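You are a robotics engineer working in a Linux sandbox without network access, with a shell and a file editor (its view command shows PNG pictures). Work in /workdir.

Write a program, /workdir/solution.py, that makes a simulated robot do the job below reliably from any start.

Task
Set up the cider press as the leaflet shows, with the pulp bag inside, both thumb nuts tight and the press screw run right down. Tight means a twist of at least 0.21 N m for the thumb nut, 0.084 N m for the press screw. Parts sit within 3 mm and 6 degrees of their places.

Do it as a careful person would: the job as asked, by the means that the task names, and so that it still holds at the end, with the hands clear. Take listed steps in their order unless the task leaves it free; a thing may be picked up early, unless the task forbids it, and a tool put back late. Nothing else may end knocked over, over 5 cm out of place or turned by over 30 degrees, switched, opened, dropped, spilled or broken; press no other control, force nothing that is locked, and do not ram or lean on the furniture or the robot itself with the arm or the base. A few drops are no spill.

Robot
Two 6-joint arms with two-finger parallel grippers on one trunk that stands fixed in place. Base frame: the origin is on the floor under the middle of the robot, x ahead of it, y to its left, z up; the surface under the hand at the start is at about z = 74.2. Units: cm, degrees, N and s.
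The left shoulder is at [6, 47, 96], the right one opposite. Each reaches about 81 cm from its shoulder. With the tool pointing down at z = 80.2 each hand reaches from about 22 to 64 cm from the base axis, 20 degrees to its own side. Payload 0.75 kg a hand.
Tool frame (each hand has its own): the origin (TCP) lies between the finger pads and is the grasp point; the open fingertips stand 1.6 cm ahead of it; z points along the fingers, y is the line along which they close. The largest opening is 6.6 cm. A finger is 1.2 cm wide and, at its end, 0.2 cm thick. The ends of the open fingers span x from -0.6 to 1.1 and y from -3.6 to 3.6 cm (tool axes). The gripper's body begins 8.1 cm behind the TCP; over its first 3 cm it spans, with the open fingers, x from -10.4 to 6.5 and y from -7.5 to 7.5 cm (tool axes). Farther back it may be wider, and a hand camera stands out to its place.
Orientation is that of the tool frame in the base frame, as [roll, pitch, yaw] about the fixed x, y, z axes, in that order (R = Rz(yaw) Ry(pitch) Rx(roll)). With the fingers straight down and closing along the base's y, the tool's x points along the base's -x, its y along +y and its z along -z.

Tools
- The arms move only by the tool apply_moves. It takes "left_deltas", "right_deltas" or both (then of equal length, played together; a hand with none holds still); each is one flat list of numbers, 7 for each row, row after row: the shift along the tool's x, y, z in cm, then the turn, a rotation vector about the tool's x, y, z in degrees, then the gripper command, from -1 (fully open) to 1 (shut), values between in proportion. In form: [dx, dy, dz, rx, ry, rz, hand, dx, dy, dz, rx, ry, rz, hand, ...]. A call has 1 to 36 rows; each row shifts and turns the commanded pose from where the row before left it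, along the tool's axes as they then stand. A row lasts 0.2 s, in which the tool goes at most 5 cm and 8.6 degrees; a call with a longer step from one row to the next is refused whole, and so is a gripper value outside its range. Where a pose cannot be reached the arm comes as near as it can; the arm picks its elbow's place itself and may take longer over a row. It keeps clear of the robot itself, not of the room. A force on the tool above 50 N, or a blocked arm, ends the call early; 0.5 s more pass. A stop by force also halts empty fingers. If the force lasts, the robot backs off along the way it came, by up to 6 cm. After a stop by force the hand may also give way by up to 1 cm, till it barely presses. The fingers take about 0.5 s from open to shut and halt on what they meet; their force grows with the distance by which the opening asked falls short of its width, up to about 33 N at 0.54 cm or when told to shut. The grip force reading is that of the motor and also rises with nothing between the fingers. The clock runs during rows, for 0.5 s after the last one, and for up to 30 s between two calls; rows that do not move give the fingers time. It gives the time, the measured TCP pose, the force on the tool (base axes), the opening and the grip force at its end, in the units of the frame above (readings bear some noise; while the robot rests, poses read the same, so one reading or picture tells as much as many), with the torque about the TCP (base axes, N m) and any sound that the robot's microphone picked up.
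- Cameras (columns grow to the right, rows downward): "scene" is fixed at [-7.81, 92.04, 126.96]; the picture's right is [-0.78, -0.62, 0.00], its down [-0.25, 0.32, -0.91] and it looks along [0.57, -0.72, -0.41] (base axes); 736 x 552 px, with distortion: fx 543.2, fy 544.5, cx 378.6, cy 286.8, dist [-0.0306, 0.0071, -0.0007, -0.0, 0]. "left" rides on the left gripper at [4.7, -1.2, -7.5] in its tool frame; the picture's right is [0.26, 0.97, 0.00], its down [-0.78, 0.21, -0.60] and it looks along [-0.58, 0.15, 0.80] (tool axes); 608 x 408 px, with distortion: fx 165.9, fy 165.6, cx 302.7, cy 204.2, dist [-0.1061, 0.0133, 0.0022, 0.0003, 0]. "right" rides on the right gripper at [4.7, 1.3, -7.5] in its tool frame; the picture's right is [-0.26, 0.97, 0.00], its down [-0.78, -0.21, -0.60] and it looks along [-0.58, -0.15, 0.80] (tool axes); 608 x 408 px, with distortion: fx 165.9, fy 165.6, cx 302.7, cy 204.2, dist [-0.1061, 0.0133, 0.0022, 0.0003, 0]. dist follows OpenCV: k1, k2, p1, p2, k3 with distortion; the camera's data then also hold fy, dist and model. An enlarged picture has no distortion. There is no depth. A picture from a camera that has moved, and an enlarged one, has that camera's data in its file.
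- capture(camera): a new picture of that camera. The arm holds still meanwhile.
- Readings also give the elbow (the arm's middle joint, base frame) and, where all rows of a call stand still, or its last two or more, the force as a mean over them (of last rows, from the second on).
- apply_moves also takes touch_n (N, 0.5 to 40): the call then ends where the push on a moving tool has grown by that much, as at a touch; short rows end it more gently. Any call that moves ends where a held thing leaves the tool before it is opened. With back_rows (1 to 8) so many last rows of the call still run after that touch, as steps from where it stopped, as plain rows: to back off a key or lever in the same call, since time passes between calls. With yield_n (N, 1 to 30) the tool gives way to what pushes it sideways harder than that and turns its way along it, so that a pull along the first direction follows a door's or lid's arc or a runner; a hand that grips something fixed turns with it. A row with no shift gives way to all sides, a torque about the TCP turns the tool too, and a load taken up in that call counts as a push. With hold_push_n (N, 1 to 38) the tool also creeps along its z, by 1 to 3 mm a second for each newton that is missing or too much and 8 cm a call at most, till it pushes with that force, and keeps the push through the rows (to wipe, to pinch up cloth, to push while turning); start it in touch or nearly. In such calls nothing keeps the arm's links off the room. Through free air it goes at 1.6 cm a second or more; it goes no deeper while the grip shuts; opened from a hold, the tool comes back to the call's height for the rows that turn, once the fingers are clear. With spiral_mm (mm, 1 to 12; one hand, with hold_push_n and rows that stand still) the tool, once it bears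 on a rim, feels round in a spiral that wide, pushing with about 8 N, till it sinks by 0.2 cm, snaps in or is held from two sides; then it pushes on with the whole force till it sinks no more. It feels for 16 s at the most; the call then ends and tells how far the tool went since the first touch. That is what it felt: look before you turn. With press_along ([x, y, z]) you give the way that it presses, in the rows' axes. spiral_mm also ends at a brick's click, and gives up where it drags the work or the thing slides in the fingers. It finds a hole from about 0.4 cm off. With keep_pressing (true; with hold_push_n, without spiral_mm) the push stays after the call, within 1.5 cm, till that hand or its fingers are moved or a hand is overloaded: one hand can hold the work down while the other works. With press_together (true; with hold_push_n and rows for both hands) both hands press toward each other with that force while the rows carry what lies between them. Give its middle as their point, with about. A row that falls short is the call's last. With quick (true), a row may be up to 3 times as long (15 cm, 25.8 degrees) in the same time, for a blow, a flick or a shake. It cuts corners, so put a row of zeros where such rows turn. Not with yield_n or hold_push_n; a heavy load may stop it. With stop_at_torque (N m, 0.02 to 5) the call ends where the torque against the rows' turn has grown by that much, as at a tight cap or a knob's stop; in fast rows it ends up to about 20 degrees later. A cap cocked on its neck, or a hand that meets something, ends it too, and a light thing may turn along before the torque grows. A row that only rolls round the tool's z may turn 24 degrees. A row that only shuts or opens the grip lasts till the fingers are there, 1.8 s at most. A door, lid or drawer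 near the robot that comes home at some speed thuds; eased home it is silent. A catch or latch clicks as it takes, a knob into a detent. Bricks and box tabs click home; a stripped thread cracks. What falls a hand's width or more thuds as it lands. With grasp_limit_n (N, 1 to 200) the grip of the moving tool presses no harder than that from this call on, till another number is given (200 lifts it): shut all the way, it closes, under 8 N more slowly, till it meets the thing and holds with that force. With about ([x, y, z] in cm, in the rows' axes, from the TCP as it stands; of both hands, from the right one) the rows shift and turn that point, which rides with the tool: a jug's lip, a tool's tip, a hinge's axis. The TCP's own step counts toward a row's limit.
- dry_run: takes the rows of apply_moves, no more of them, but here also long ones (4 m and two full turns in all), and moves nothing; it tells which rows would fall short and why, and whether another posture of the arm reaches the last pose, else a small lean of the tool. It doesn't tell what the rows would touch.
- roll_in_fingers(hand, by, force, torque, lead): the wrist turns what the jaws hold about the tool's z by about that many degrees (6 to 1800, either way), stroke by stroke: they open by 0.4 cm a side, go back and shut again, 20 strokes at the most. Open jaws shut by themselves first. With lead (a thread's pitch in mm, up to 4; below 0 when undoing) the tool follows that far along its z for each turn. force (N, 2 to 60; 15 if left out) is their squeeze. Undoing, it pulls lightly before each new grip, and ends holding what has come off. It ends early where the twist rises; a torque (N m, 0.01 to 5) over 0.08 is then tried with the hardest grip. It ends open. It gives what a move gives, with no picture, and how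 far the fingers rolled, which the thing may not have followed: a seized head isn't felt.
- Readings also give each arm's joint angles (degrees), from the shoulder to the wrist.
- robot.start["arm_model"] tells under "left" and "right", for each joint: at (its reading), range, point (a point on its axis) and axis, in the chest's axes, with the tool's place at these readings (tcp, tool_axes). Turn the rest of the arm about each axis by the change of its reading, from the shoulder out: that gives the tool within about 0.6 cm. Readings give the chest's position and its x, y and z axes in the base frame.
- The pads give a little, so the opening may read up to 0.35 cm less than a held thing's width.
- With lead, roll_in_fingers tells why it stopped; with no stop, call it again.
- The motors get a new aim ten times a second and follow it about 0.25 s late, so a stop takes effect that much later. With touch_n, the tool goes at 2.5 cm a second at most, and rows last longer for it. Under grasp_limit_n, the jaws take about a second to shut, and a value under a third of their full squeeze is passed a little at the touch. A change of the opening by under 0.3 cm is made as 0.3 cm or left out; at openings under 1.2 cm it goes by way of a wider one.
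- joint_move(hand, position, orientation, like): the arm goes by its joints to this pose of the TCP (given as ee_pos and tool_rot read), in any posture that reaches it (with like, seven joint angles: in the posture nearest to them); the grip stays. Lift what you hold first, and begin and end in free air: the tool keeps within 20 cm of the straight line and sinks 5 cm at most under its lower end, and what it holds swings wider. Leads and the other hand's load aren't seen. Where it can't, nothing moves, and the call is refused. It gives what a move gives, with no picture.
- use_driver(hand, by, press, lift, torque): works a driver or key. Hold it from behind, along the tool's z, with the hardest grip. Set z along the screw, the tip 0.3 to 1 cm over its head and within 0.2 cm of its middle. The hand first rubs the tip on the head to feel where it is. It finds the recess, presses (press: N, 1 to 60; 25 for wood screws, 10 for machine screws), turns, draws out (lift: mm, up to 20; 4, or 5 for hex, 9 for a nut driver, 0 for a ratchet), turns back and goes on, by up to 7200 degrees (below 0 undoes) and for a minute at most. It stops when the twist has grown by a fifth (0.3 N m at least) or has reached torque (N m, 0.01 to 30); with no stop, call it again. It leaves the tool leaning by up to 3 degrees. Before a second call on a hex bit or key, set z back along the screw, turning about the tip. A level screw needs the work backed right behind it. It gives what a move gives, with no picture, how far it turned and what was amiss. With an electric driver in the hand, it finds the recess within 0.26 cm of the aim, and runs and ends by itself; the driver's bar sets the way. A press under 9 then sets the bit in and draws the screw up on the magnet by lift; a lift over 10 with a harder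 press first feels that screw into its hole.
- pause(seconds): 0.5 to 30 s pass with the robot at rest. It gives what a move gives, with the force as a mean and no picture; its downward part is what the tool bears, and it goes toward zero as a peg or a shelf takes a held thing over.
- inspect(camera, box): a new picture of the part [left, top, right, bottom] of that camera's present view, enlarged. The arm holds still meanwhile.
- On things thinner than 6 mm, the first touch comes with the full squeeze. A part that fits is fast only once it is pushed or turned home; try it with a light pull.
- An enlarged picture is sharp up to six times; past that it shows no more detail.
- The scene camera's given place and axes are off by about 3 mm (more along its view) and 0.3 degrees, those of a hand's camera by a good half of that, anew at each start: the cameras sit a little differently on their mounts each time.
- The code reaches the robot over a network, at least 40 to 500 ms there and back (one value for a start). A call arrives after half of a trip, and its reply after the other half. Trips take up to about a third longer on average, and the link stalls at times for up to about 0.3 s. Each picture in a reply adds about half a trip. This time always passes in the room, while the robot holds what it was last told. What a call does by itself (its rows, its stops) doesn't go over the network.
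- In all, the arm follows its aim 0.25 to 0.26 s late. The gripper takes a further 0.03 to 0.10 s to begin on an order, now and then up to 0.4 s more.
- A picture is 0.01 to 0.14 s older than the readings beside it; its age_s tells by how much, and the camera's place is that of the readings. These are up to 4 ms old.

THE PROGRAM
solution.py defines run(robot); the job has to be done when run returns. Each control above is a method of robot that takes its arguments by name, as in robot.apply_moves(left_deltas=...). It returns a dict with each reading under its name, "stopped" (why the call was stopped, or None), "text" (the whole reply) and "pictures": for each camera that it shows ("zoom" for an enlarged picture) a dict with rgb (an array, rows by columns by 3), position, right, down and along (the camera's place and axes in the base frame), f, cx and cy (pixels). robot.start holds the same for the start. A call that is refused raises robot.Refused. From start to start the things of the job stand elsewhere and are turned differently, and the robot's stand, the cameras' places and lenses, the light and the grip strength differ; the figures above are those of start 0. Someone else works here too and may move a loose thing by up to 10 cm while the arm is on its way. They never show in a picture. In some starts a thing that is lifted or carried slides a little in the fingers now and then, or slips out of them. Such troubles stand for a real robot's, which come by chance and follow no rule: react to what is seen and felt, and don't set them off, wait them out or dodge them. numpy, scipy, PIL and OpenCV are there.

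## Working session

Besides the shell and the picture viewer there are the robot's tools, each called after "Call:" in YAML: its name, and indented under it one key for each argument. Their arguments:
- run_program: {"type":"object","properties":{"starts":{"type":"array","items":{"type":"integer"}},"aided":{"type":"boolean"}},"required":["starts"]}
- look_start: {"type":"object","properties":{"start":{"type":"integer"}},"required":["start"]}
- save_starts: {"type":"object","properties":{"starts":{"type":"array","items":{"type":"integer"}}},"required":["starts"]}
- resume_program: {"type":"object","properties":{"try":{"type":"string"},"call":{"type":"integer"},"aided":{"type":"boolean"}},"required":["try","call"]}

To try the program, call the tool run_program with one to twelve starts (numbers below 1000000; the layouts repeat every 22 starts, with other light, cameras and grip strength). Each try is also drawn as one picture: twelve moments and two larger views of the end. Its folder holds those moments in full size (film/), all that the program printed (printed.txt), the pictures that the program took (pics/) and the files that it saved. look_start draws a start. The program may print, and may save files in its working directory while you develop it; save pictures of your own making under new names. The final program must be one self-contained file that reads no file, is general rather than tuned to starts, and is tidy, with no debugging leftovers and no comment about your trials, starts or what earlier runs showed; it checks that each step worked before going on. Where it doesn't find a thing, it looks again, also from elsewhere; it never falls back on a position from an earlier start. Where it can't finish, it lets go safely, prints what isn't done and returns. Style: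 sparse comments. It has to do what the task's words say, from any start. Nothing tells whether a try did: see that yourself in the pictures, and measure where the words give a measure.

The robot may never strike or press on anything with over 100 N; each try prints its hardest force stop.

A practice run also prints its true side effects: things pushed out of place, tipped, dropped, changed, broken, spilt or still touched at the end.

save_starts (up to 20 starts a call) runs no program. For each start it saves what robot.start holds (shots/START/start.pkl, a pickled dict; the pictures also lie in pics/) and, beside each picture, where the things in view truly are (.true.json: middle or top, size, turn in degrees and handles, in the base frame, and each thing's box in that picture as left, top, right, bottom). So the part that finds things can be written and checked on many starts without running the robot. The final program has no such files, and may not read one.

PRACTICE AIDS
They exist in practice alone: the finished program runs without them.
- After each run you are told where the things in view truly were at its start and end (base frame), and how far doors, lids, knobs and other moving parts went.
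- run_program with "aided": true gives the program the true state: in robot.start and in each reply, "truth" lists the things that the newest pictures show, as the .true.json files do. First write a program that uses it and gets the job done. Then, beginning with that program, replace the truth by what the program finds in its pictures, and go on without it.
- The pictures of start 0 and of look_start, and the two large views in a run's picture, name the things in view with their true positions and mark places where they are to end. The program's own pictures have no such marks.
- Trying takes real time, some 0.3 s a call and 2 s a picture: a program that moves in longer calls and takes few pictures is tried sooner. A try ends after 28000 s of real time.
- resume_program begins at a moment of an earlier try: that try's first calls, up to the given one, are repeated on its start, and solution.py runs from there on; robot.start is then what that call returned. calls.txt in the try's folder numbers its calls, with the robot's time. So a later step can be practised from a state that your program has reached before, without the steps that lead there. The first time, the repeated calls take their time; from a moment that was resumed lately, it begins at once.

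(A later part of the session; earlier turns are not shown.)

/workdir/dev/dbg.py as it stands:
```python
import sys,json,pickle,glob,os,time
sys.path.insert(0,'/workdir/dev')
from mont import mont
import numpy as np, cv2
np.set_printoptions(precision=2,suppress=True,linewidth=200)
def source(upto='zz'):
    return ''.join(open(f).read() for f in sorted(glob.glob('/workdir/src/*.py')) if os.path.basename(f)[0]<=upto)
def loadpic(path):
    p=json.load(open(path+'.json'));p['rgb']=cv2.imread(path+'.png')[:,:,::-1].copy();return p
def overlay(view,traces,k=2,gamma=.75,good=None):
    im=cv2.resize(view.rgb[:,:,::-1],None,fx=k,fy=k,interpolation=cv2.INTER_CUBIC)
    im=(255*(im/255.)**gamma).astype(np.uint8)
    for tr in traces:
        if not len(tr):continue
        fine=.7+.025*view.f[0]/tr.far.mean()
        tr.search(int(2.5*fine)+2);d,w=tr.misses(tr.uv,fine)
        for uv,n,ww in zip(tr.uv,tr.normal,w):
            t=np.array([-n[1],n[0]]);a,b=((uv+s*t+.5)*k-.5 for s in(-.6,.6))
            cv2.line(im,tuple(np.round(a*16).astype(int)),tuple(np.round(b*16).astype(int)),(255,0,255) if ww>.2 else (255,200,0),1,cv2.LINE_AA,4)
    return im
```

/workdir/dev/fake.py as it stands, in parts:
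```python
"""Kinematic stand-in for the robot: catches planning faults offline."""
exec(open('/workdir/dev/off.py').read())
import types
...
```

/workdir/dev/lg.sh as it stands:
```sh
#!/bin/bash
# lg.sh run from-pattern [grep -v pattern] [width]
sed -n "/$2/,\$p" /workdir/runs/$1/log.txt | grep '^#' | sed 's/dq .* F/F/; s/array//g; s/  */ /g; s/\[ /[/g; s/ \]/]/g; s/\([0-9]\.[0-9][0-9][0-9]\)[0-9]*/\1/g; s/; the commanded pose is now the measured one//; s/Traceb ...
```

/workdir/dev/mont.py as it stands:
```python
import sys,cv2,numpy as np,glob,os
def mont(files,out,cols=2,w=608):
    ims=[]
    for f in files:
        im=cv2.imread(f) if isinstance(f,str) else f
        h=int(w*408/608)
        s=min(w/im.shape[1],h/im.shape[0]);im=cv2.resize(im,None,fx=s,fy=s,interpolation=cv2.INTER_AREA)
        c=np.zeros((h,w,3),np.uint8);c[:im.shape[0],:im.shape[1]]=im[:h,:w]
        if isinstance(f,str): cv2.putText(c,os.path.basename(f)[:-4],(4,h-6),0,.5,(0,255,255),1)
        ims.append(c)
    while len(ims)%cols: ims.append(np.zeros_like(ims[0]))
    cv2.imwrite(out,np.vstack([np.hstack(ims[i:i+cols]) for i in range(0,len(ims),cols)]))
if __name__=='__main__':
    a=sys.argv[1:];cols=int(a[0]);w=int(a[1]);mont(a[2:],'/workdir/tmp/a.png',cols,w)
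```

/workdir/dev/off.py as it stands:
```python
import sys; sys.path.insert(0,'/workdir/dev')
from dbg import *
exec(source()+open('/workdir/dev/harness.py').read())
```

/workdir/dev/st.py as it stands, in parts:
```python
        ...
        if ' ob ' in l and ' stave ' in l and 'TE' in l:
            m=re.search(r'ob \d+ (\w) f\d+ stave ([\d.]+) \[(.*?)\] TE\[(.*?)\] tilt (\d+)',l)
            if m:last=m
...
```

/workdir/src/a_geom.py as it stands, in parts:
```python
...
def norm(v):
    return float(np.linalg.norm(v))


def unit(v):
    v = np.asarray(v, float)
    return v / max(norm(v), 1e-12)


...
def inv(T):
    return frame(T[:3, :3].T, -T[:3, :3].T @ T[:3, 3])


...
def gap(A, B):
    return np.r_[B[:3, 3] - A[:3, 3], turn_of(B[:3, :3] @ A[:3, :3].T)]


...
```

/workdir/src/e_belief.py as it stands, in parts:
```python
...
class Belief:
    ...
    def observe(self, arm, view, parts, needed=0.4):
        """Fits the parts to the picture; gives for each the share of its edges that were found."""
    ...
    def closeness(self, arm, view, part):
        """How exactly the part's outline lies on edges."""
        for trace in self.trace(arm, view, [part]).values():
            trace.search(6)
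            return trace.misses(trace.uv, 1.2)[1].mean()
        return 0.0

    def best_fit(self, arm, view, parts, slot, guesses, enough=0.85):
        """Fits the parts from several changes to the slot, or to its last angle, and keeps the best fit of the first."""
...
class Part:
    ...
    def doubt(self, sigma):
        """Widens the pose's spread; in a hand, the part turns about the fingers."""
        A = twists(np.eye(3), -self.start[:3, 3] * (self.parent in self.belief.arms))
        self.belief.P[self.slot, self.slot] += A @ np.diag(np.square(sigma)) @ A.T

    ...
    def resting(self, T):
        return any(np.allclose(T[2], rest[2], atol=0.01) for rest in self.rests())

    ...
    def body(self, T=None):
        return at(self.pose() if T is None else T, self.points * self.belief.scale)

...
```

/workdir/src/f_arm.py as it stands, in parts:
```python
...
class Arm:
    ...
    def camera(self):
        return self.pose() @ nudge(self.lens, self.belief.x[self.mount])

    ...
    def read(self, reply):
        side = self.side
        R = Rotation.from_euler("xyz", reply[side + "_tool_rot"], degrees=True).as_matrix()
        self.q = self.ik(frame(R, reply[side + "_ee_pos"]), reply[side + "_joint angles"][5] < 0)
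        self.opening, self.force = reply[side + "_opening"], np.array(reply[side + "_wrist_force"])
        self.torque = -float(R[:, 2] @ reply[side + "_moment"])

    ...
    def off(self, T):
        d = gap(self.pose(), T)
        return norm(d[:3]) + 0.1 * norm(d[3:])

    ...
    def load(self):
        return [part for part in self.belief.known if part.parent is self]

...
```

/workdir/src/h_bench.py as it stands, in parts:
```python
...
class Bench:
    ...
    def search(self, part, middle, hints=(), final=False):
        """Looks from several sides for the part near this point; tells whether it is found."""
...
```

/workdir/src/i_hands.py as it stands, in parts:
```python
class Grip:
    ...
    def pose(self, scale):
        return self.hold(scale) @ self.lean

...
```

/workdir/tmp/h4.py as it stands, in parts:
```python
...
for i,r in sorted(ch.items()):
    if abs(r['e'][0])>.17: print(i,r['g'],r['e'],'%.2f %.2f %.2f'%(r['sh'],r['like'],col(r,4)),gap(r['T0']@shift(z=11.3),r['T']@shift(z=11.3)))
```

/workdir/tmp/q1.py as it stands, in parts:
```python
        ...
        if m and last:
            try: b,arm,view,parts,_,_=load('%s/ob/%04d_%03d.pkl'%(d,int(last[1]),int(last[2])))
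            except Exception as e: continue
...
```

View /workdir/tmp/a.png

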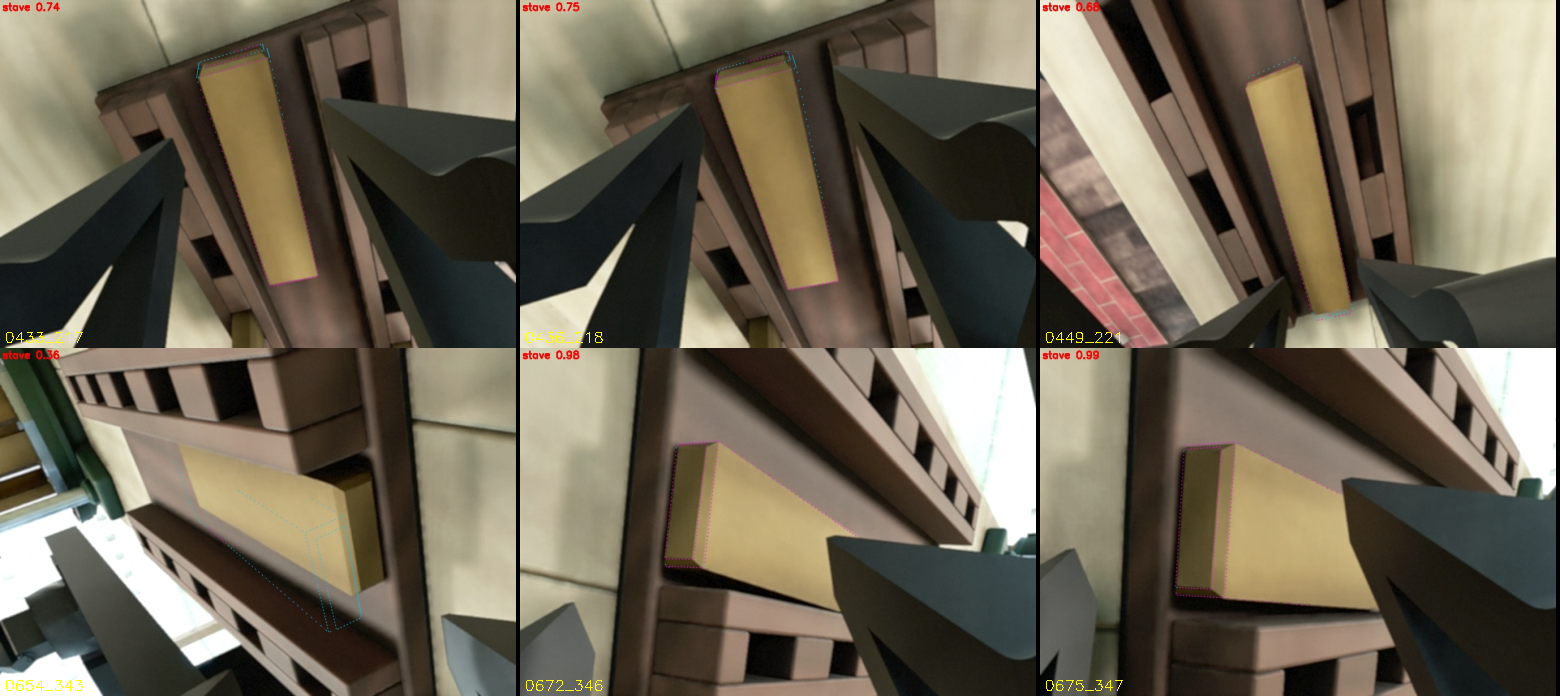

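```bash
cd /workdir; cat dev/harness.py | cut -c1-260; for s in 63 58 37; do echo == $s; grep -n "MISHAP\| ! " runs/029_start$s/log.txt | grep -v "torque\|click" | cut -c1-220 | head -12; done
```

```text
# ================================================================ DEV HARNESS
import sys, os, pickle, time, io
sys.path.insert(0, '/workdir/dev')
import dbg
cv2.setNumThreads(1)
np.set_printoptions(precision=2, suppress=True, linewidth=200)
class _P(pickle.Pickler):
    def persistent_id(s, o):
        if isinstance(o, type) and globals().get(o.__name__) is o and o.__module__ == View.__module__: return ('c', o.__name__)
        if isinstance(o, Rec) or getattr(o, 'is_robot', False) is True: return ('r', '')
class _U(pickle.Unpickler):
    robot = None
    def persistent_load(s, p): return globals()[p[1]] if p[0] == 'c' else s.robot
def dump(o, path):
    with open(path, 'wb') as f: _P(f).dump(o)
def load(path, robot=None):
    u = _U(open(path, 'rb')); u.robot = robot; return u.load()
_vi = View.__init__
def _vinit(s, picture): _vi(s, picture); s.pic = picture
def _vset(s, st): _vinit(s, st[0]); s.__dict__.update(st[1])
View.__init__ = _vinit; View.__setstate__ = _vset
View.__getstate__ = lambda s: (s.pic, {k: v for k, v in s.__dict__.items() if k not in ('pic', 'rgb', 'smooth', 'gx', 'gy', 'maps')})
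class Rec:
    n = 0; t = 0; truth = None; stage = ''
    def __init__(s, robot): s.r = robot; s.start = robot.start; s.Refused = robot.Refused; s.log = open('replies.txt', 'w'); s.t0 = time.time()
    def __getattr__(s, name):
        def f(**k):
            Rec.n += 1
            try: r = getattr(s.r, name)(**k)
            except s.Refused as e: print('REFUSED', Rec.n, name, e); raise
            Rec.t = r.get('time', Rec.t); Rec.truth = r.get('truth', Rec.truth); Rec.last = r
            notes = [l for l in r['text'].split('\n') if l and not l.startswith(('stops so far', 'time', 'left_', 'right_', 'chest', 'left joints', 'right joints', 'truth', 'picture', 'Picture'))] if name not in ('capture', 'inspect') else []
            if notes: log('  !', name, ' | '.join(notes)[:400])
            return r
        return f
_logf = None
def log(*a):
    global _logf
    if _logf is None: _logf = open('log.txt', 'w') if os.getcwd().startswith('/workdir/runs') else sys.stdout
    if a[0] == 'tight way': a = (*a, why2(sys._getframe(1).f_locals))
    if a[0] == 'MISHAP':
        import traceback
        a = ('MISHAP', repr(a[1]), '>'.join('%s:%d' % (x.name, x.lineno) for x in traceback.extract_tb(a[1].__traceback__)[1:]), why(a[1]))
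        if SAVE: dump(sys._getframe(1).f_locals['self'], 'mh_%04d.pkl' % Rec.n)
    print('#%d t%.0f' % (Rec.n, Rec.t), *a, file=_logf, flush=True)
_obs = Belief.observe; _depth = [0]; SAVE = os.getcwd().startswith('/workdir/runs'); _k = [0]
def _observe(s, arm, view, parts, *a, **k):
    if _depth[0] or not parts: return _obs(s, arm, view, parts, *a, **k)
    _k[0] += 1; tag = 'ob/%04d_%03d' % (Rec.n, _k[0])
    if SAVE: os.makedirs('ob', exist_ok=True); dump((s, arm, view, parts, a, k), tag + '.pkl')
    pre = {p: inv(arm.pose()) @ p.pose() for p in parts}; R = arm.pose()[:3, :3]
    _depth[0] += 1
    try: r = _obs(s, arm, view, parts, *a, **k)
    finally: _depth[0] -= 1
    def d(p):
        g = gap(pre[p], inv(arm.pose()) @ p.pose()); return np.r_[R @ g[:3], R @ g[3:]]
    log('  ob', _k[0], arm.side[0], 'f%d' % view.f[0], *['%s %.2f %s%s' % (p.name, r[p], d(p), terr(p)) for p in parts])
    if SAVE:
        im = dbg.overlay(view, s.trace(arm, view, parts).values(), 1.5)
        cv2.putText(im, ' '.join('%s %.2f' % (p.name, r[p]) for p in parts), (4, 18), 0, .6, (0, 0, 255), 2); cv2.imwrite(tag + '.jpg', im)
    return r
Belief.observe = _observe
_fol = Arm.follow; MOVES = []
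def _follow(s, path, free=True, **o):
    q0, c0, w0 = s.q.copy(), s.command.copy(), s.way.copy()
    plan = DROPS.get(Rec.stage)
    if plan and s.load() and s.grip == 1 and free and norm(gap(s.pose(), s.pose(path[-1]))[:3]) > 2.9:
        plan[0] -= 1
        if plan[0] <= 0:
            _fol(s, path[:max(1, int(len(path) * (1 + plan.pop(0))))]); part = s.load()[0]
            log('INJECT', part.name, part.body().mean(0) - s.belief.table * UP)
            s.fingers(min(s.held + 2, 6.6)); s.fingers(0); return 'still held'
    r = _fol(s, path, free, **o)
    e = gap(s.pose(path[-1]), s.pose())
    log('mv', s.side[0], len(path), s.pose()[:3, 3], 'err', e[:3], 'dq', path[-1] - q0, 'qerr', s.q - path[-1], 'F', s.force.round(0), r or '')
    if SAVE:
        with open('moves.pkl', 'ab') as f: pickle.dump(dict(side=s.side, q0=q0, c0=c0, w0=w0, path=np.array(path), q=s.q, way=s.way, play=s.play, free=free, F=s.force), f)
    return r
Arm.follow = _follow
def terr(p):
    P = np.concatenate([at(s.T, s.points) for s in p.solids]); c = p.point(*(P.min(0) + P.max(0)) / 2); ts = tru(p.name)
    if not ts: return ''
    t = min(ts, key=lambda t: norm(t[0] - c)); m = t[0]
    if p.name == 'base': m = m + 0.79 * p.belief.scale * bearing(t[1] + 90)
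    return ' TE%s tilt %s/%.0f' % (c - m, t[2], angle(p.pose()[:3, 2], UP)) if norm(m - c) < 12 else ''
def tru(name):
    return [(np.array(t['centre']), t['yaw'], t['tilt']) for t in Rec.truth or [] if name in t['name']]
NAMES = ['cal', 'kit', 'tow'] + ['s%d' % k for k in range(10)] + ['hoop', 'bag', 'plate', 'beam', 'nut0', 'nut1', 'screw', 'end']
SKIP, LAST, DROPS = (), 'end', {}
def _identify(s, arm, part, sights, middle, hints=(), _g=Bench.identify):
    if SAVE: dump((s, arm, part, sights, middle, hints, Rec.truth), 'id_%04d_%s.pkl' % (Rec.n, part.name))
    r = _g(s, arm, part, sights, middle, hints); log('found', part.name, part.known and terr(part)); return r
Bench.identify = _identify
def _survey(s, _g=Bench.survey):
    r = _g(s)
    if SAVE: dump((s, r, Rec.truth), 'sv_%04d.pkl' % Rec.n)
    return r
Bench.survey = _survey
def _trial(s, arm, part, T, sights, _t=Bench.trial):
    _depth[0] += 1
    try: r = _t(s, arm, part, T, sights)
    finally: _depth[0] -= 1
    log('     trial', terr(part)); return r
Bench.trial = _trial
def run(robot):
    fresh = robot.start['time'] < 0.01; robot = Rec(robot); first = 0
    if fresh: J = Job(robot)
    else:
        f, *rest = open('/workdir/dev/resume.txt').read().split(); J = load(f, robot); J.__class__ = Job
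        _, n, stage = os.path.basename(f)[:-4].split('_'); Rec.n = int(n)
        first = NAMES.index(rest[0]) if rest else NAMES.index(stage) + 1
        if 'PATCH' in globals(): PATCH(J)
    for name, step in list(zip(NAMES, J.steps()))[first:NAMES.index(LAST) + 1]:
        if name in SKIP: continue
        Rec.stage = name
        ok = J.persist(*step[1:], **({'tries': TRIES} if 'TRIES' in globals() else {}))
        log('STAGE', name, ok, 'cpu %.0f' % time.process_time()); dump(J, 'cp_%04d_%s.pkl' % (Rec.n, name if ok else 'fail'))
        if not ok:
            print('FAILED', name)
            if not DROPS or name in NAMES[:3] or not J.persist(J.free_hands, tries=1): break
def why(e):
    tb = e.__traceback__
    while tb.tb_next: tb = tb.tb_next
    L = tb.tb_frame.f_locals
    return why2(L) if tb.tb_frame.f_code.co_name == 'travel' else ''
def why2(L):
    J, arm = L['self'], L['arm']
    def who(T):
        P = at(T, arm.shape()); c = min([(t.distance(P), getattr(t, 'name', 'arm')) for t in J.belief.parts + [J.other(arm)] if getattr(t, 'known', 1) and getattr(t, 'parent', 0) is not arm], key=lambda c: c[0])
        return '%s %s %.1f/%.1f room %.0f' % (T[:3, 3].round(0), c[1], c[0], J.clearance(arm, T), arm.spare(T))
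    s = 'best %.1f\n start %s %s\n end %s %s' % (L['best'][0], who(L['ends'][0][0]), arm.q.round(0), who(L['T']), arm.joints_for(L['T']).round(0))
    if L['best'][1]: s += '\n mid ' + who(min(map(arm.pose, L['best'][1]), key=lambda T: J.clearance(arm, T))) + ' minroom %.0f' % min(map(arm.room, L['best'][1]))
    return s.replace('\n', ';')
== 63
1132:#604 t1049   ! apply_moves stopped in row 9 (left hand): the force on the tool changed by as much as was asked; the commanded pose now lies on the row's line, as far along as the tool got
1639:#965 t1680 MISHAP Trouble('the screw sits badly in the left hand') run_down:2368>fetch:2035>shift_part:2014>set_down:1851>lower:1812 
1640:#966 t1683   ! apply_moves stopped in row 4 (left hand): the arm was blocked (hand on something outside); the commanded pose is now the measured one
1670:#983 t1711   ! apply_moves stopped in row 2 (left hand): the force on the tool passed its limit at 58 N (the readings are from after the stop); the commanded pose is now the measured one
1689:#993 t1721   ! apply_moves stopped in row 2 (left hand): the force on the tool passed its limit at 57 N (the readings are from after the stop); the commanded pose is now the measured one
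1692:#993 t1721 MISHAP Trouble('the left hand met something') recover:2432>free_hands:2429>shift_part:2014>set_down:1851>lower:1821>close_in:1684 
== 58
387:#238 t469   ! apply_moves stopped in row 3 (left hand): the force on the tool passed its limit at 51 N (the readings are from after the stop); the commanded pose is now the measured one
== 37
189:#86 t177 MISHAP Trouble('the bag is not to be found') find_kit:1528 
260:#132 t286   ! apply_moves stopped in row 4 (left hand): the held thing left the tool; the commanded pose is now the measured one
261:#132 t286 MISHAP Dropped('the nut slipped from the left hand') make_room:2189>shift_part:2014>set_down:1851>lower:1813>travel:1328>_follow:2541>follow:886>call:841 
```

```bash
cd /workdir; dev/lg.sh 029_start63 'STAGE nut1' 'trial\|score\|guesses\|close_in' 150 | head -100;  dev/lg.sh 029_start58 '^#232 ' 'trial\|score\|guesses\|close_in' 150 | head -22
```

```text
#952 t1659 STAGE nut1 True cpu 160
#952 t1659 fetch screw right -128.072 True
#952 t1659 pick left screw [3.05 0.41 0.04] tilt 38.802 cant 0.0 cost 1.8 -3.093
#953 t1666 mv l 25 [66.04 13.73 80.93] err [0.24 0.91 -0.5] F [-4. 2. -1.] 
#954 t1666 ob 407 l f508 screw 0.70 [0.42 -0.27 0.07 -0.08 0.09 -1.14]
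#955 t1668 mv l 4 [66.19 12.21 79.37] err [-0.11 -0.41 0.02] F [-4. 2. 1.] 
#956 t1669 mv l 3 [66.4 12.65 78.87] err [0.1 0.02 0.13] F [-3. 1. 1.] 
#957 t1669 ob 408 l f494 screw 0.61 [0.01 -0. -0.03 -0.33 -0.21 -0.31]
#958 t1671 mv l 4 [66.3 12.76 77.01] err [-0.02 0.09 -0.08] F [0. 0. 1.] 
#959 t1672 mv l 3 [66.38 12.72 76.53] err [0.05 0.04 0.04] F [-0. -0. 1.] 
#960 t1673 grip screw 0.77 0.781
#961 t1675 mv l 6 [65.02 11.74 78.48] err [-0.39 0.05 -1.55] F [6. -3. -5.] 
#962 t1675 ob 409 l f524 screw 0.69 [-0.13 0.04 -0.01 0.34 1.61 0.94]
#962 t1675 goal screw -2.669
#963 t1680 mv l 15 [54.83 -2.56 78.93] err [0.02 -0.22 0.56] F [-4. 3. -2.] 
#964 t1680 ob 410 l f493 screw 0.59 [-0. 0.02 -0.01 -0.39 -0.34 0.16]
#965 t1680 ob 411 l f363 screw 0.66 [-0.01 0.02 -0.01 -0.77 -0.4 0.13]
#965 t1680 ob 412 l f363 screw 0.57 [0.06 -0.05 -0.53 -7.2 -3.16 -3.06]
#965 t1680 ob 413 l f363 screw 0.70 [0.03 -0.1 0.47 -4.76 -2.22 0.53]
#965 t1680 ob 414 l f363 screw 0.54 [-0.09 0.55 -0.35 1.79 0.62 2.9]
#965 t1680 ob 415 l f363 screw 0.89 [0.27 -0.54 0.86 -3.91 -1.36 -0.51]
#965 t1680 slid screw 0.590 0.891 [-0.08 0.05 0.13 0.69 11.86 0.13]
#965 t1680 goal screw -22.417
#965 t1680 MISHAP Trouble('the screw sits badly in the left hand') run_down:2368>fetch:2035>shift_part:2014>set_down:1851>lower:1812 
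#966 t1683 ! apply_moves stopped in row 4 (left hand): the arm was blocked (hand on something outside)
#966 t1683 mv l 18 [52.2 1.29 76.34] err [26.2 -33.71 -31.53] F [-1. 1. -2.] stopped in row 4 (left hand): the arm was blocked (hand on something outs
#967 t1686 mv l 9 [51.25 3. 83.19] err [-0.43 0.29 -1.74] F [4. -2. -4.] 
#968 t1691 mv l 20 [25.33 35.19 108.23] err [-0.67 0.19 0.35] F [2. 0. -1.] 
#969 t1691 ob 416 l f523 screw 0.49 [0.05 0.1 0.45 3.11 -0.91 0.86]
#970 t1691 ob 417 l f361 screw 0.60 [0.12 0.13 0.52 4.03 -0.92 1.42]
#970 t1691 ob 418 l f361 screw 0.91 [0.28 -0.04 0.66 1.48 -3.87 0.56]
#970 t1691 slid screw 0.491 0.906 [-0.73 -0.06 -0.95 -1.55 -11.89 -0.36]
#970 t1691 goal screw -11.050
#971 t1699 mv l 25 [33.83 39.76 77.14] err [0.25 -0.11 -0.08] F [-2. -0. -1.] 
#972 t1699 ob 419 l f512 screw 0.89 [-0.01 0.02 0.01 0.06 0.3 0.09]
#973 t1701 mv l 2 [34.07 39.79 77.04] err [0.48 -0.06 0.15] F [1. -0. -1.] 
#974 t1702 mv l 4 [33.75 39.72 76.32] err [0.15 -0.13 0.03] F [1. -0. -2.] 
#975 t1702 ob 420 l f513 screw 0.84 [-0.01 0.01 -0. 0.12 0.08 0.06]
#976 t1703 mv l 2 [33.57 39.86 76.24] err [-0.03 0.02 0.05] F [0. 0. -2.] 
#977 t1705 mv l 3 [33.63 39.92 75.85] err [0.03 0.08 0.26] F [-9. 7. 17.] 
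#978 t1706 mv l 2 [33.64 39.93 75.84] err [0.04 0.09 0.25] F [-12. 7. 24.] 
#979 t1707 mv l 2 [33.65 39.93 75.84] err [0.05 0.09 0.25] F [-14. 8. 27.] 
#980 t1708 mv l 2 [33.66 39.94 75.83] err [0.06 0.1 0.24] F [-16. 8. 33.] 
#981 t1709 mv l 2 [33.66 39.94 75.82] err [0.06 0.1 0.23] F [-20. 12. 41.] 
#982 t1710 mv l 2 [33.66 39.94 75.82] err [0.06 0.1 0.23] F [-20. 12. 41.] 
#983 t1711 ! apply_moves stopped in row 2 (left hand): the force on the tool passed its limit at 58 N (the readings are from after the stop)
#983 t1711 mv l 5 [33.63 39.93 75.86] err [0.03 0.09 0.92] F [-4. 2. 8.] stopped in row 2 (left hand): the force on the tool passed its limit at 58 N 
#983 t1711 lower screw 0 0.713 0 [-0.03 -0.09 0.04 0.68 0.22 -0.18] [-4.1 2.5 7.8]
#983 t1711 seated screw 0.713 [-0.03 -0.09 0.04 0.68 0.22 -0.18] [-4.1 2.5 7.8]
#984 t1712 mv l 3 [33.38 39.8 76.09] err [-0.22 -0.04 -0.2] F [0. 1. -4.] 
#985 t1712 ob 421 l f505 screw 0.89 [-0. 0.01 -0.01 0.16 0.13 0.09]
#986 t1714 mv l 3 [33.56 39.89 76.88] err [-0.04 0.05 -0.01] F [1. -0. -4.] 
#987 t1715 mv l 3 [33.72 39.89 76.13] err [0.11 0.05 -0.16] F [-1. 0. -1.] 
#988 t1715 ob 422 l f519 screw 0.88 [0. -0.01 -0. 0.01 -0. -0.04]
#989 t1717 mv l 1 [33.45 39.84 76.21] err [-0.16 -0. 0.02] F [2. 1. -5.] 
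#990 t1718 mv l 3 [33.55 39.85 75.85] err [-0.05 0.01 0.26] F [-11. 7. 21.] 
#991 t1719 mv l 2 [33.56 39.86 75.83] err [-0.05 0.02 0.24] F [-16. 7. 30.] 
#992 t1720 mv l 2 [33.56 39.87 75.83] err [-0.05 0.03 0.24] F [-17. 9. 35.] 
#993 t1721 ! apply_moves stopped in row 2 (left hand): the force on the tool passed its limit at 57 N (the readings are from after the stop)
#993 t1721 mv l 2 [33.52 39.86 75.86] err [-0.09 0.02 0.27] F [-2. 2. 6.] stopped in row 2 (left hand): the force on the tool passed its limit at 57 N
#994 t1727 mv l 26 [25.85 35.04 107.6] err [-0.15 0.04 -0.27] F [0. 0. -3.] 
#995 t1727 ob 423 l f521 screw 0.88 [-0.01 0.01 -0.02 0.02 0.13 0.07]
#995 t1727 goal screw -2.774
#996 t1734 mv l 22 [55.95 12.26 76.69] err [-0.33 0.32 -1.14] F [-2. 0. -2.] 
#997 t1734 ob 424 l f515 screw 0.85 [0.03 -0.02 -0.14 -0.01 0.24 -0.07]
#998 t1736 mv l 3 [56.13 12.05 77.03] err [-0.11 0.09 -0.63] F [3. -2. -4.] 
#999 t1737 mv l 2 [56.33 11.91 77.2] err [0.09 -0.05 0.14] F [4. -2. -5.] 
#1000 t1737 ob 425 l f519 screw 0.81 [0. 0. -0.01 0.06 0.11 0.03]
#1001 t1738 mv l 2 [56.29 11.94 77.18] err [0.05 -0.02 0.22] F [1. -0. -2.] 
#1002 t1740 mv l 4 [56.45 11.78 76.83] err [0.21 -0.18 0.47] F [-3. 2. -1.] 
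#1003 t1741 mv l 3 [56.3 11.95 76.53] err [0.06 -0.01 0.17] F [1. -0. -2.] 
#1004 t1742 mv l 2 [56.16 12.11 76.33] err [-0.08 0.15 -0.03] F [1. 0. -3.] 
#1005 t1744 mv l 2 [56.22 11.97 76.4] err [-0.02 0.01 0.04] F [-4. 1. -1.] 
#1006 t1745 mv l 4 [56.15 11.73 75.88] err [-0.1 -0.23 0.17] F [-4. 2. 1.] 
#1006 t1745 lower screw 0 -0.059 0 [0.1 0.23 0.02 0.34 -0.07 0.58] [-3.9 2.1 1.4]
#1006 t1745 seated screw -0.059 [0.1 0.23 0.02 0.34 -0.07 0.58] [-3.9 2.1 1.4]
#1008 t1748 mv l 6 [56.31 11.62 79.84] err [0.03 -0.13 -0.09] F [3. -2. -2.] 
#1009 t1752 mv l 15 [53.4 10.12 101.14] err [-0.01 0.21 0.55] F [-1. 1. -1.] 
#1011 t1755 mv l 7 [46.87 15.07 98.21] err [-0.14 -0.07 0.16] F [3. -2. -0.] 
#1012 t1755 search screw 2.302 [54.85 6.9 75.16] [-0.13 0.99 0.11]
#1012 t1755 found screw 
#1013 t1762 mv l 9 [29.08 10.75 108.48] err [-0.09 -0.02 0.04] F [0. 0. -2.] 
#1014 t1762 ob 426 l f287 base 0.88 [-0.05 -0.12 -0.04 -0.02 -0.03 -0.21] TE[-0.13 0.69 -0.13] tilt 0/0
#1014 t1762 fetch screw right -2.537 False
#1015 t1766 mv l 12 [25.75 34.99 108.] err [-0.25 -0.01 0.13] F [0. -1. 2.] 
#1015 t1766 pick right screw [-0.07 0.56 -5.95] tilt 45.981 cant 27.999 cost 4.6 -2.537
#1016 t1772 mv r 24 [52.48 4.61 79.48] err [-0.02 -0.46 -1.72] F [1. 0. 1.] 
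#1017 t1772 ob 427 r f367 screw 0.67 [-0.34 0.05 -0.27 0.36 0.06 -2.42]
#1018 t1773 mv r 4 [52.2 5.33 78.77] err [0.14 -0.03 -0.08] F [1. 1. 1.] 
#1019 t1775 mv r 3 [52.15 5.33 78.35] err [0.08 -0.02 0.09] F [0. 1. 2.] 
#1020 t1775 ob 428 r f377 screw 0.71 [0.02 0.04 -0.05 -0.03 -0.04 -0.25]
#1021 t1777 mv r 4 [52.13 5.47 76.61] err [0.04 0.06 -0.01] F [-3. -3. 2.] 
#1022 t1778 mv r 3 [52.08 5.63 76.42] err [-0. 0.22 0.39] F [-1. -0. 1.] 
#1023 t1779 mv r 3 [52.06 5.5 76.11] err [-0.02 0.09 0.08] F [-2. -1. 2.] 
#1024 t1780 grip screw 1.2 1.192
#1025 t1782 mv r 6 [52.67 5.36 77.6] err [-0.44 -0.43 -1.96] F [1. 1. -5.] 
#1026 t1785 mv r 8 [53.26 -3.73 78.17] err [0.09 -0.1 -0.19] F [2. 2. -5.] 
#1027 t1787 mv r 6 [52.96 -2.29 81.45] err [-0.3 0.04 -0.2] F [1. 0. -5.] 
#1028 t1791 mv l 15 [26.32 16.06 107.41] err [0.32 0.06 -0.59] F [-1. 2. -2.] 
#1029 t1794 mv r 12 [32.75 -4.36 105.72] err [-0.33 -0.19 0.44] F [2. 3. -3.] 
#232 t460 mv l 3 [53.32 -4.83 78.94] err [0.15 -0.2 0.52] F [6. -8. 6.] 
#233 t461 mv l 3 [53.29 -4.81 78.93] err [0.12 -0.18 0.51] F [8. -9. 8.] 
#234 t462 mv l 3 [53.26 -4.79 78.92] err [0.09 -0.16 0.5] F [6. -8. 10.] 
#235 t464 rim 2.27
#236 t465 mv l 2 [52.86 -3.95 79.12] err [-1.69 -4.29 3.39] F [10. -20. 15.] 
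#236 t465 towed 1 18.0 0.218 [9.5 -19.5 15.4] 2.16 [-0.6 0.88 0.17 -0.69]
#237 t467 mv l 3 [52.12 -2.5 79.42] err [-1.9 -5.38 4.21] F [12. -23. 17.] 
#237 t467 towed 3 20.627 0.477 [11.5 -23.2 16.9] 2.04 [-0.82 0.98 0.22 -0.88]
#238 t469 ! apply_moves stopped in row 3 (left hand): the force on the tool passed its limit at 51 N (the readings are from after the stop)
#238 t469 mv l 3 [51.93 -1.14 80.13] err [-1.56 -7.36 5.96] F [-3. 3. 1.] stopped in row 3 (left hand): the force on the tool passed its limit at 51 N
#238 t469 towed 5 26.352 1.027 [-2.6 3.2 1.1] 0.0 [-1.48 2.88 1.05 -3.2]
#239 t470 mv l 1 [52.04 -1.4 80.12] err [0.11 -0.26 -0.01] F [-3. 6. 2.] 
#241 t474 mv l 6 [52.37 -2.08 83.48] err [-0.01 -0.18 -1.31] F [2. -3. -1.] 
#242 t476 mv l 8 [49.58 0.8 98.03] err [-0.04 -0.03 -0.44] F [0. 0. -2.] 
#243 t480 mv l 15 [47.16 5.76 107.06] err [-0.52 -0.09 0.32] F [2. -3. 1.] 
#244 t480 ob 110 l f306 base 0.56 [0.09 -1.05 0. -0. -0.02 5.89] TE[-0.06 0.7 0.02] tilt 0/0
#244 t480 ob 111 l f306 base 0.44 [0.11 -1.05 -0.03 0.02 0.01 -1.89] TE[-0.02 0.69 0.01] tilt 0/0
#244 t480 ob 112 l f306 base 0.94 [0.11 -1.05 -0. -0.02 0.02 3.86] TE[-0.03 0.7 0.02] tilt 0/0
#245 t480 ob 113 l f306 base 0.94 [0. -0. -0.01 -0.01 0. 0.] TE[-0.02 0.71 0.02] tilt 0/0
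#245 t480 base at [55.84 -5.3 74.2] -89.297 -101.140 24.337
#245 t480 tow -90 26 [35.55 7.51 74.21] 90 [('left', 'plate', ([40. , 26.99]))]
#245 t480 pick left plate [0. 0. 1.7] tilt 0.498 cant 0.0 cost 0.0 -0.441
```

```bash
cd /workdir; export OMP_NUM_THREADS=1 OPENBLAS_NUM_THREADS=1; cat > tmp/g1.py <<'E'
exec(open('/workdir/dev/off.py').read())
import re
def log(*a):pass
cases=[]
for f in sorted(glob.glob('/workdir/runs/02[3-9]_start*/log.txt')):
    L=open(f).read().split('\n');stray=set();want=None
    for l in L:
        w=l.split()
        if len(w)<4:continue
        if w[2]=='found' and 'False' not in l:stray.add(w[3])
        if w[2]=='pick' and w[4] in stray:want=w[4];stray.discard(want)
        if w[2]=='ob' and want:
            cases.append((f[:-7]+'ob/%04d_%03d.pkl'%(int(w[0][1:]),int(w[3])),l));want=None
print(len(cases))
for f,l in cases:
    if not os.path.exists(f):continue
    B,arm,view,parts,a,k=load(f);p=parts[0]
    if p.resting(p.start) or p.parent is not None:continue
    x,P=B.x.copy(),B.P.copy();s0=B.observe(arm,view,parts)[p];c0=B.closeness(arm,view,p);T0=inv(arm.pose())@p.pose();m0=p.body().mean(0);A0=arm.pose();out=''
    for sig,gs in (([0,0,.3,3,3,2],[0]),([0,0,.2,3,3,2],[0,-1,1,-2,2])):
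        B.x,B.P=x.copy(),P.copy();p.doubt(sig);away=unit(p.body().mean(0)-arm.camera()[:3,3])
        s=B.best_fit(arm,view,parts,p.slot,[np.r_[.4*g*away,0,0,0] for g in gs],1)[p]
        T=A0@inv(arm.pose())@p.pose()
        out+=' | %.2f %.2f %s %.0f'%(s,B.closeness(arm,view,p),p.body(T).mean(0)-m0,norm(gap(A0@T0,T)[3:]))
    te=re.search(r'TE\[(.*?)\]',l)
    print(f[14:].replace('start','').replace('/ob/',' ')[:-8],p.name,'z%.1f'%(p.body()[:,2].min()-B.table),te and te[1].split()[2],'%.2f %.2f'%(s0,c0),out)
E
python3 tmp/g1.py | sed 's/  */ /g'
```

```text
28
028_12 0966 screw z0.0 None 0.66 0.38 | 0.78 0.42 [ 0. -0.01 0.15] 2 | 0.82 0.45 [-0.01 0.01 0.2 ] 1
028_12 1018 screw z-0.0 None 0.66 0.36 | 0.79 0.47 [0.04 0. 0.08] 4 | 0.76 0.45 [0.04 0.01 0.15] 5
028_13 0084 nut z0.3 -0.1 0.99 0.61 | 0.98 0.62 [0.01 0.02 0.05] 1 | 0.98 0.63 [0.06 0.05 0.18] 1
028_13 0962 screw z-0.4 None 0.79 0.39 | 0.82 0.41 [-0. 0. 0.04] 2 | 0.76 0.43 [-0. 0.07 -0.3 ] 3
028_13 1062 screw z-0.2 None 0.90 0.45 | 0.89 0.46 [ 0.02 -0. -0.08] 1 | 0.91 0.46 [ 0.01 -0. -0.06] 1
028_13 1110 screw z-0.1 None 0.70 0.33 | 0.71 0.39 [-0.07 -0.12 0.16] 3 | 0.72 0.39 [-0.06 -0.11 0.14] 3
028_15 0982 screw z0.0 None 0.69 0.38 | 0.75 0.43 [-0.03 -0.09 0.24] 3 | 0.75 0.43 [-0.03 -0.08 0.23] 3
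028_15 1024 screw z-0.2 None 0.73 0.42 | 0.85 0.45 [-0.01 0. 0.02] 3 | 0.86 0.45 [-0.01 0.01 0. ] 3
028_36 0745 bag z0.5 0.49 0.79 0.42 | 0.81 0.46 [-0.02 0. 0.08] 1 | 0.81 0.45 [-0.01 0. 0.06] 1
028_36 1155 screw z-0.2 None 0.54 0.30 | 0.70 0.39 [ 0.05 -0.01 0. ] 4 | 0.69 0.37 [ 0.04 -0. -0.04] 4
028_36 1214 screw z-0.2 None 0.73 0.44 | 0.72 0.44 [ 0.01 -0.02 0.06] 1 | 0.73 0.44 [ 0.01 -0.02 0.05] 1
028_38 0962 screw z0.3 None 0.28 0.09 | 0.30 0.09 [ 0. -0. 0.] 0 | 0.31 0.09 [ 0. -0. 0.] 0
028_38 0972 screw z0.0 None 0.67 0.33 | 0.72 0.35 [-0. -0.01 -0.02] 1 | 0.72 0.35 [-0. -0.01 -0.02] 1
028_38 1043 screw z-0.0 None 0.67 0.26 | 0.71 0.26 [-0.04 0. 0.06] 1 | 0.71 0.26 [-0.03 0. 0.04] 0
028_39 0915 screw z-0.1 None 0.65 0.33 | 0.67 0.33 [-0.04 -0.08 0.08] 1 | 0.67 0.33 [-0.04 -0.07 0.07] 1
028_39 0960 screw z-0.0 None 0.67 0.34 | 0.70 0.36 [-0.04 -0.02 0.09] 2 | 0.69 0.37 [-0.04 -0.02 0.08] 2
028_41 0082 nut z0.3 -0.03 0.95 0.55 | 0.97 0.60 [0.03 0.02 0.09] 1 | 0.97 0.61 [0.12 0.05 0.26] 3
028_41 1100 screw z0.0 None 0.67 0.36 | 0.72 0.42 [ 0.02 -0.01 0.11] 1 | 0.78 0.42 [-0.01 -0.03 0.19] 2
028_41 1158 screw z-0.0 None 0.77 0.41 | 0.79 0.46 [-0.01 -0.01 0.09] 0 | 0.79 0.45 [-0. -0.01 0.07] 0
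029_37 0144 nut z0.2 0.05 0.98 0.51 | 0.97 0.52 [-0. 0. 0.03] 1 | 0.97 0.52 [0. 0. 0.02] 1
029_37 0659 bag z0.5 0.19 0.78 0.43 | 0.79 0.43 [0.02 0.01 0.02] 1 | 0.79 0.42 [0.03 0.01 0.01] 1
029_40 0148 beam z-0.1 0.16 0.95 0.69 | 1.00 0.71 [-0.01 -0.05 -0.11] 1 | 1.00 0.71 [-0.01 -0.1 -0.2 ] 1
029_40 0506 stave z0.4 0.22 0.90 0.58 | 0.89 0.58 [ 0.01 0.01 -0.05] 0 | 0.89 0.58 [ 0. 0.01 -0.03] 0
029_40 0687 hoop z-0.3 -0.09 0.94 0.65 | 0.95 0.66 [0. 0. 0.01] 1 | 0.95 0.66 [0. 0. 0.01] 1
029_63 1017 screw z0.0 None 0.67 0.34 | 0.64 0.33 [0.17 0.04 0.01] 2 | 0.67 0.37 [0.28 0.04 0.14] 4
029_91 0183 plate z-0.2 -0.2 0.89 0.50 | 0.90 0.51 [ 0.01 0. -0. ] 1 | 0.90 0.51 [ 0.01 0. -0. ] 1
029_91 0433 stave z0.8 0.45 0.74 0.33 | 0.95 0.57 [ 0.07 0.24 -0.43] 3 | 0.86 0.54 [ 0.09 0.39 -0.39] 1
029_91 0672 stave z1.1 0.13 0.98 0.45 | 0.97 0.53 [ 0.17 -0.05 0.25] 3 | 0.99 0.54 [0.14 0.04 0.17] 3
```

```bash
cd /workdir; python3 dev/mont.py 4 390 tmp/z68_{0,1,2,3,4}.png tmp/z36_{0,1,2,3,4}.png tmp/z13_{0,3}.png; python3 - <<'E'
import glob,re,json,collections
for f in sorted(glob.glob('/workdir/runs/02[3-9]_start*/log.txt'),key=lambda f:int(f.split('start')[1].split('/')[0].split('_')[0])%22):
    n=int(f.split('start')[1].split('/')[0].split('_')[0])
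    if n%22 in (2,14,3,15,12,13):
        l=[x for x in open(f) if 'confirm hoop' in x or 'confirm rack' in x]
        print(n%22,n,[re.search(r'\[(.*?)\]',x)[1].split()[:2] for x in l[:3]])
E
```

```text
2 68 [['27.09', '57.'], ['31.42', '-25.07']]
2 46 [['27.11', '57.05'], ['31.47', '-25.01']]
3 91 [['50.09', '35.13'], ['33.19', '-36.52']]
3 47 [['49.93', '35.2'], ['33.13', '-36.45']]
3 69 [['49.94', '35.17'], ['33.1', '-36.28']]
12 34 [['45.37', '50.25'], ['35.32', '-34.65']]
12 12 [['45.25', '50.24'], ['35.17', '-34.73']]
13 35 [['52.32', '66.57'], ['33.07', '-8.67']]
13 13 [['52.5', '66.43'], ['33.02', '-8.93']]
14 58 [['49.33', '34.79'], ['38.61', '-37.13']]
14 36 [['49.53', '34.72'], ['38.24', '-37.83']]
15 15 [['53.27', '47.34'], ['30.6', '-16.22']]
15 37 [['53.3', '47.3'], ['30.8', '-16.3']]
```

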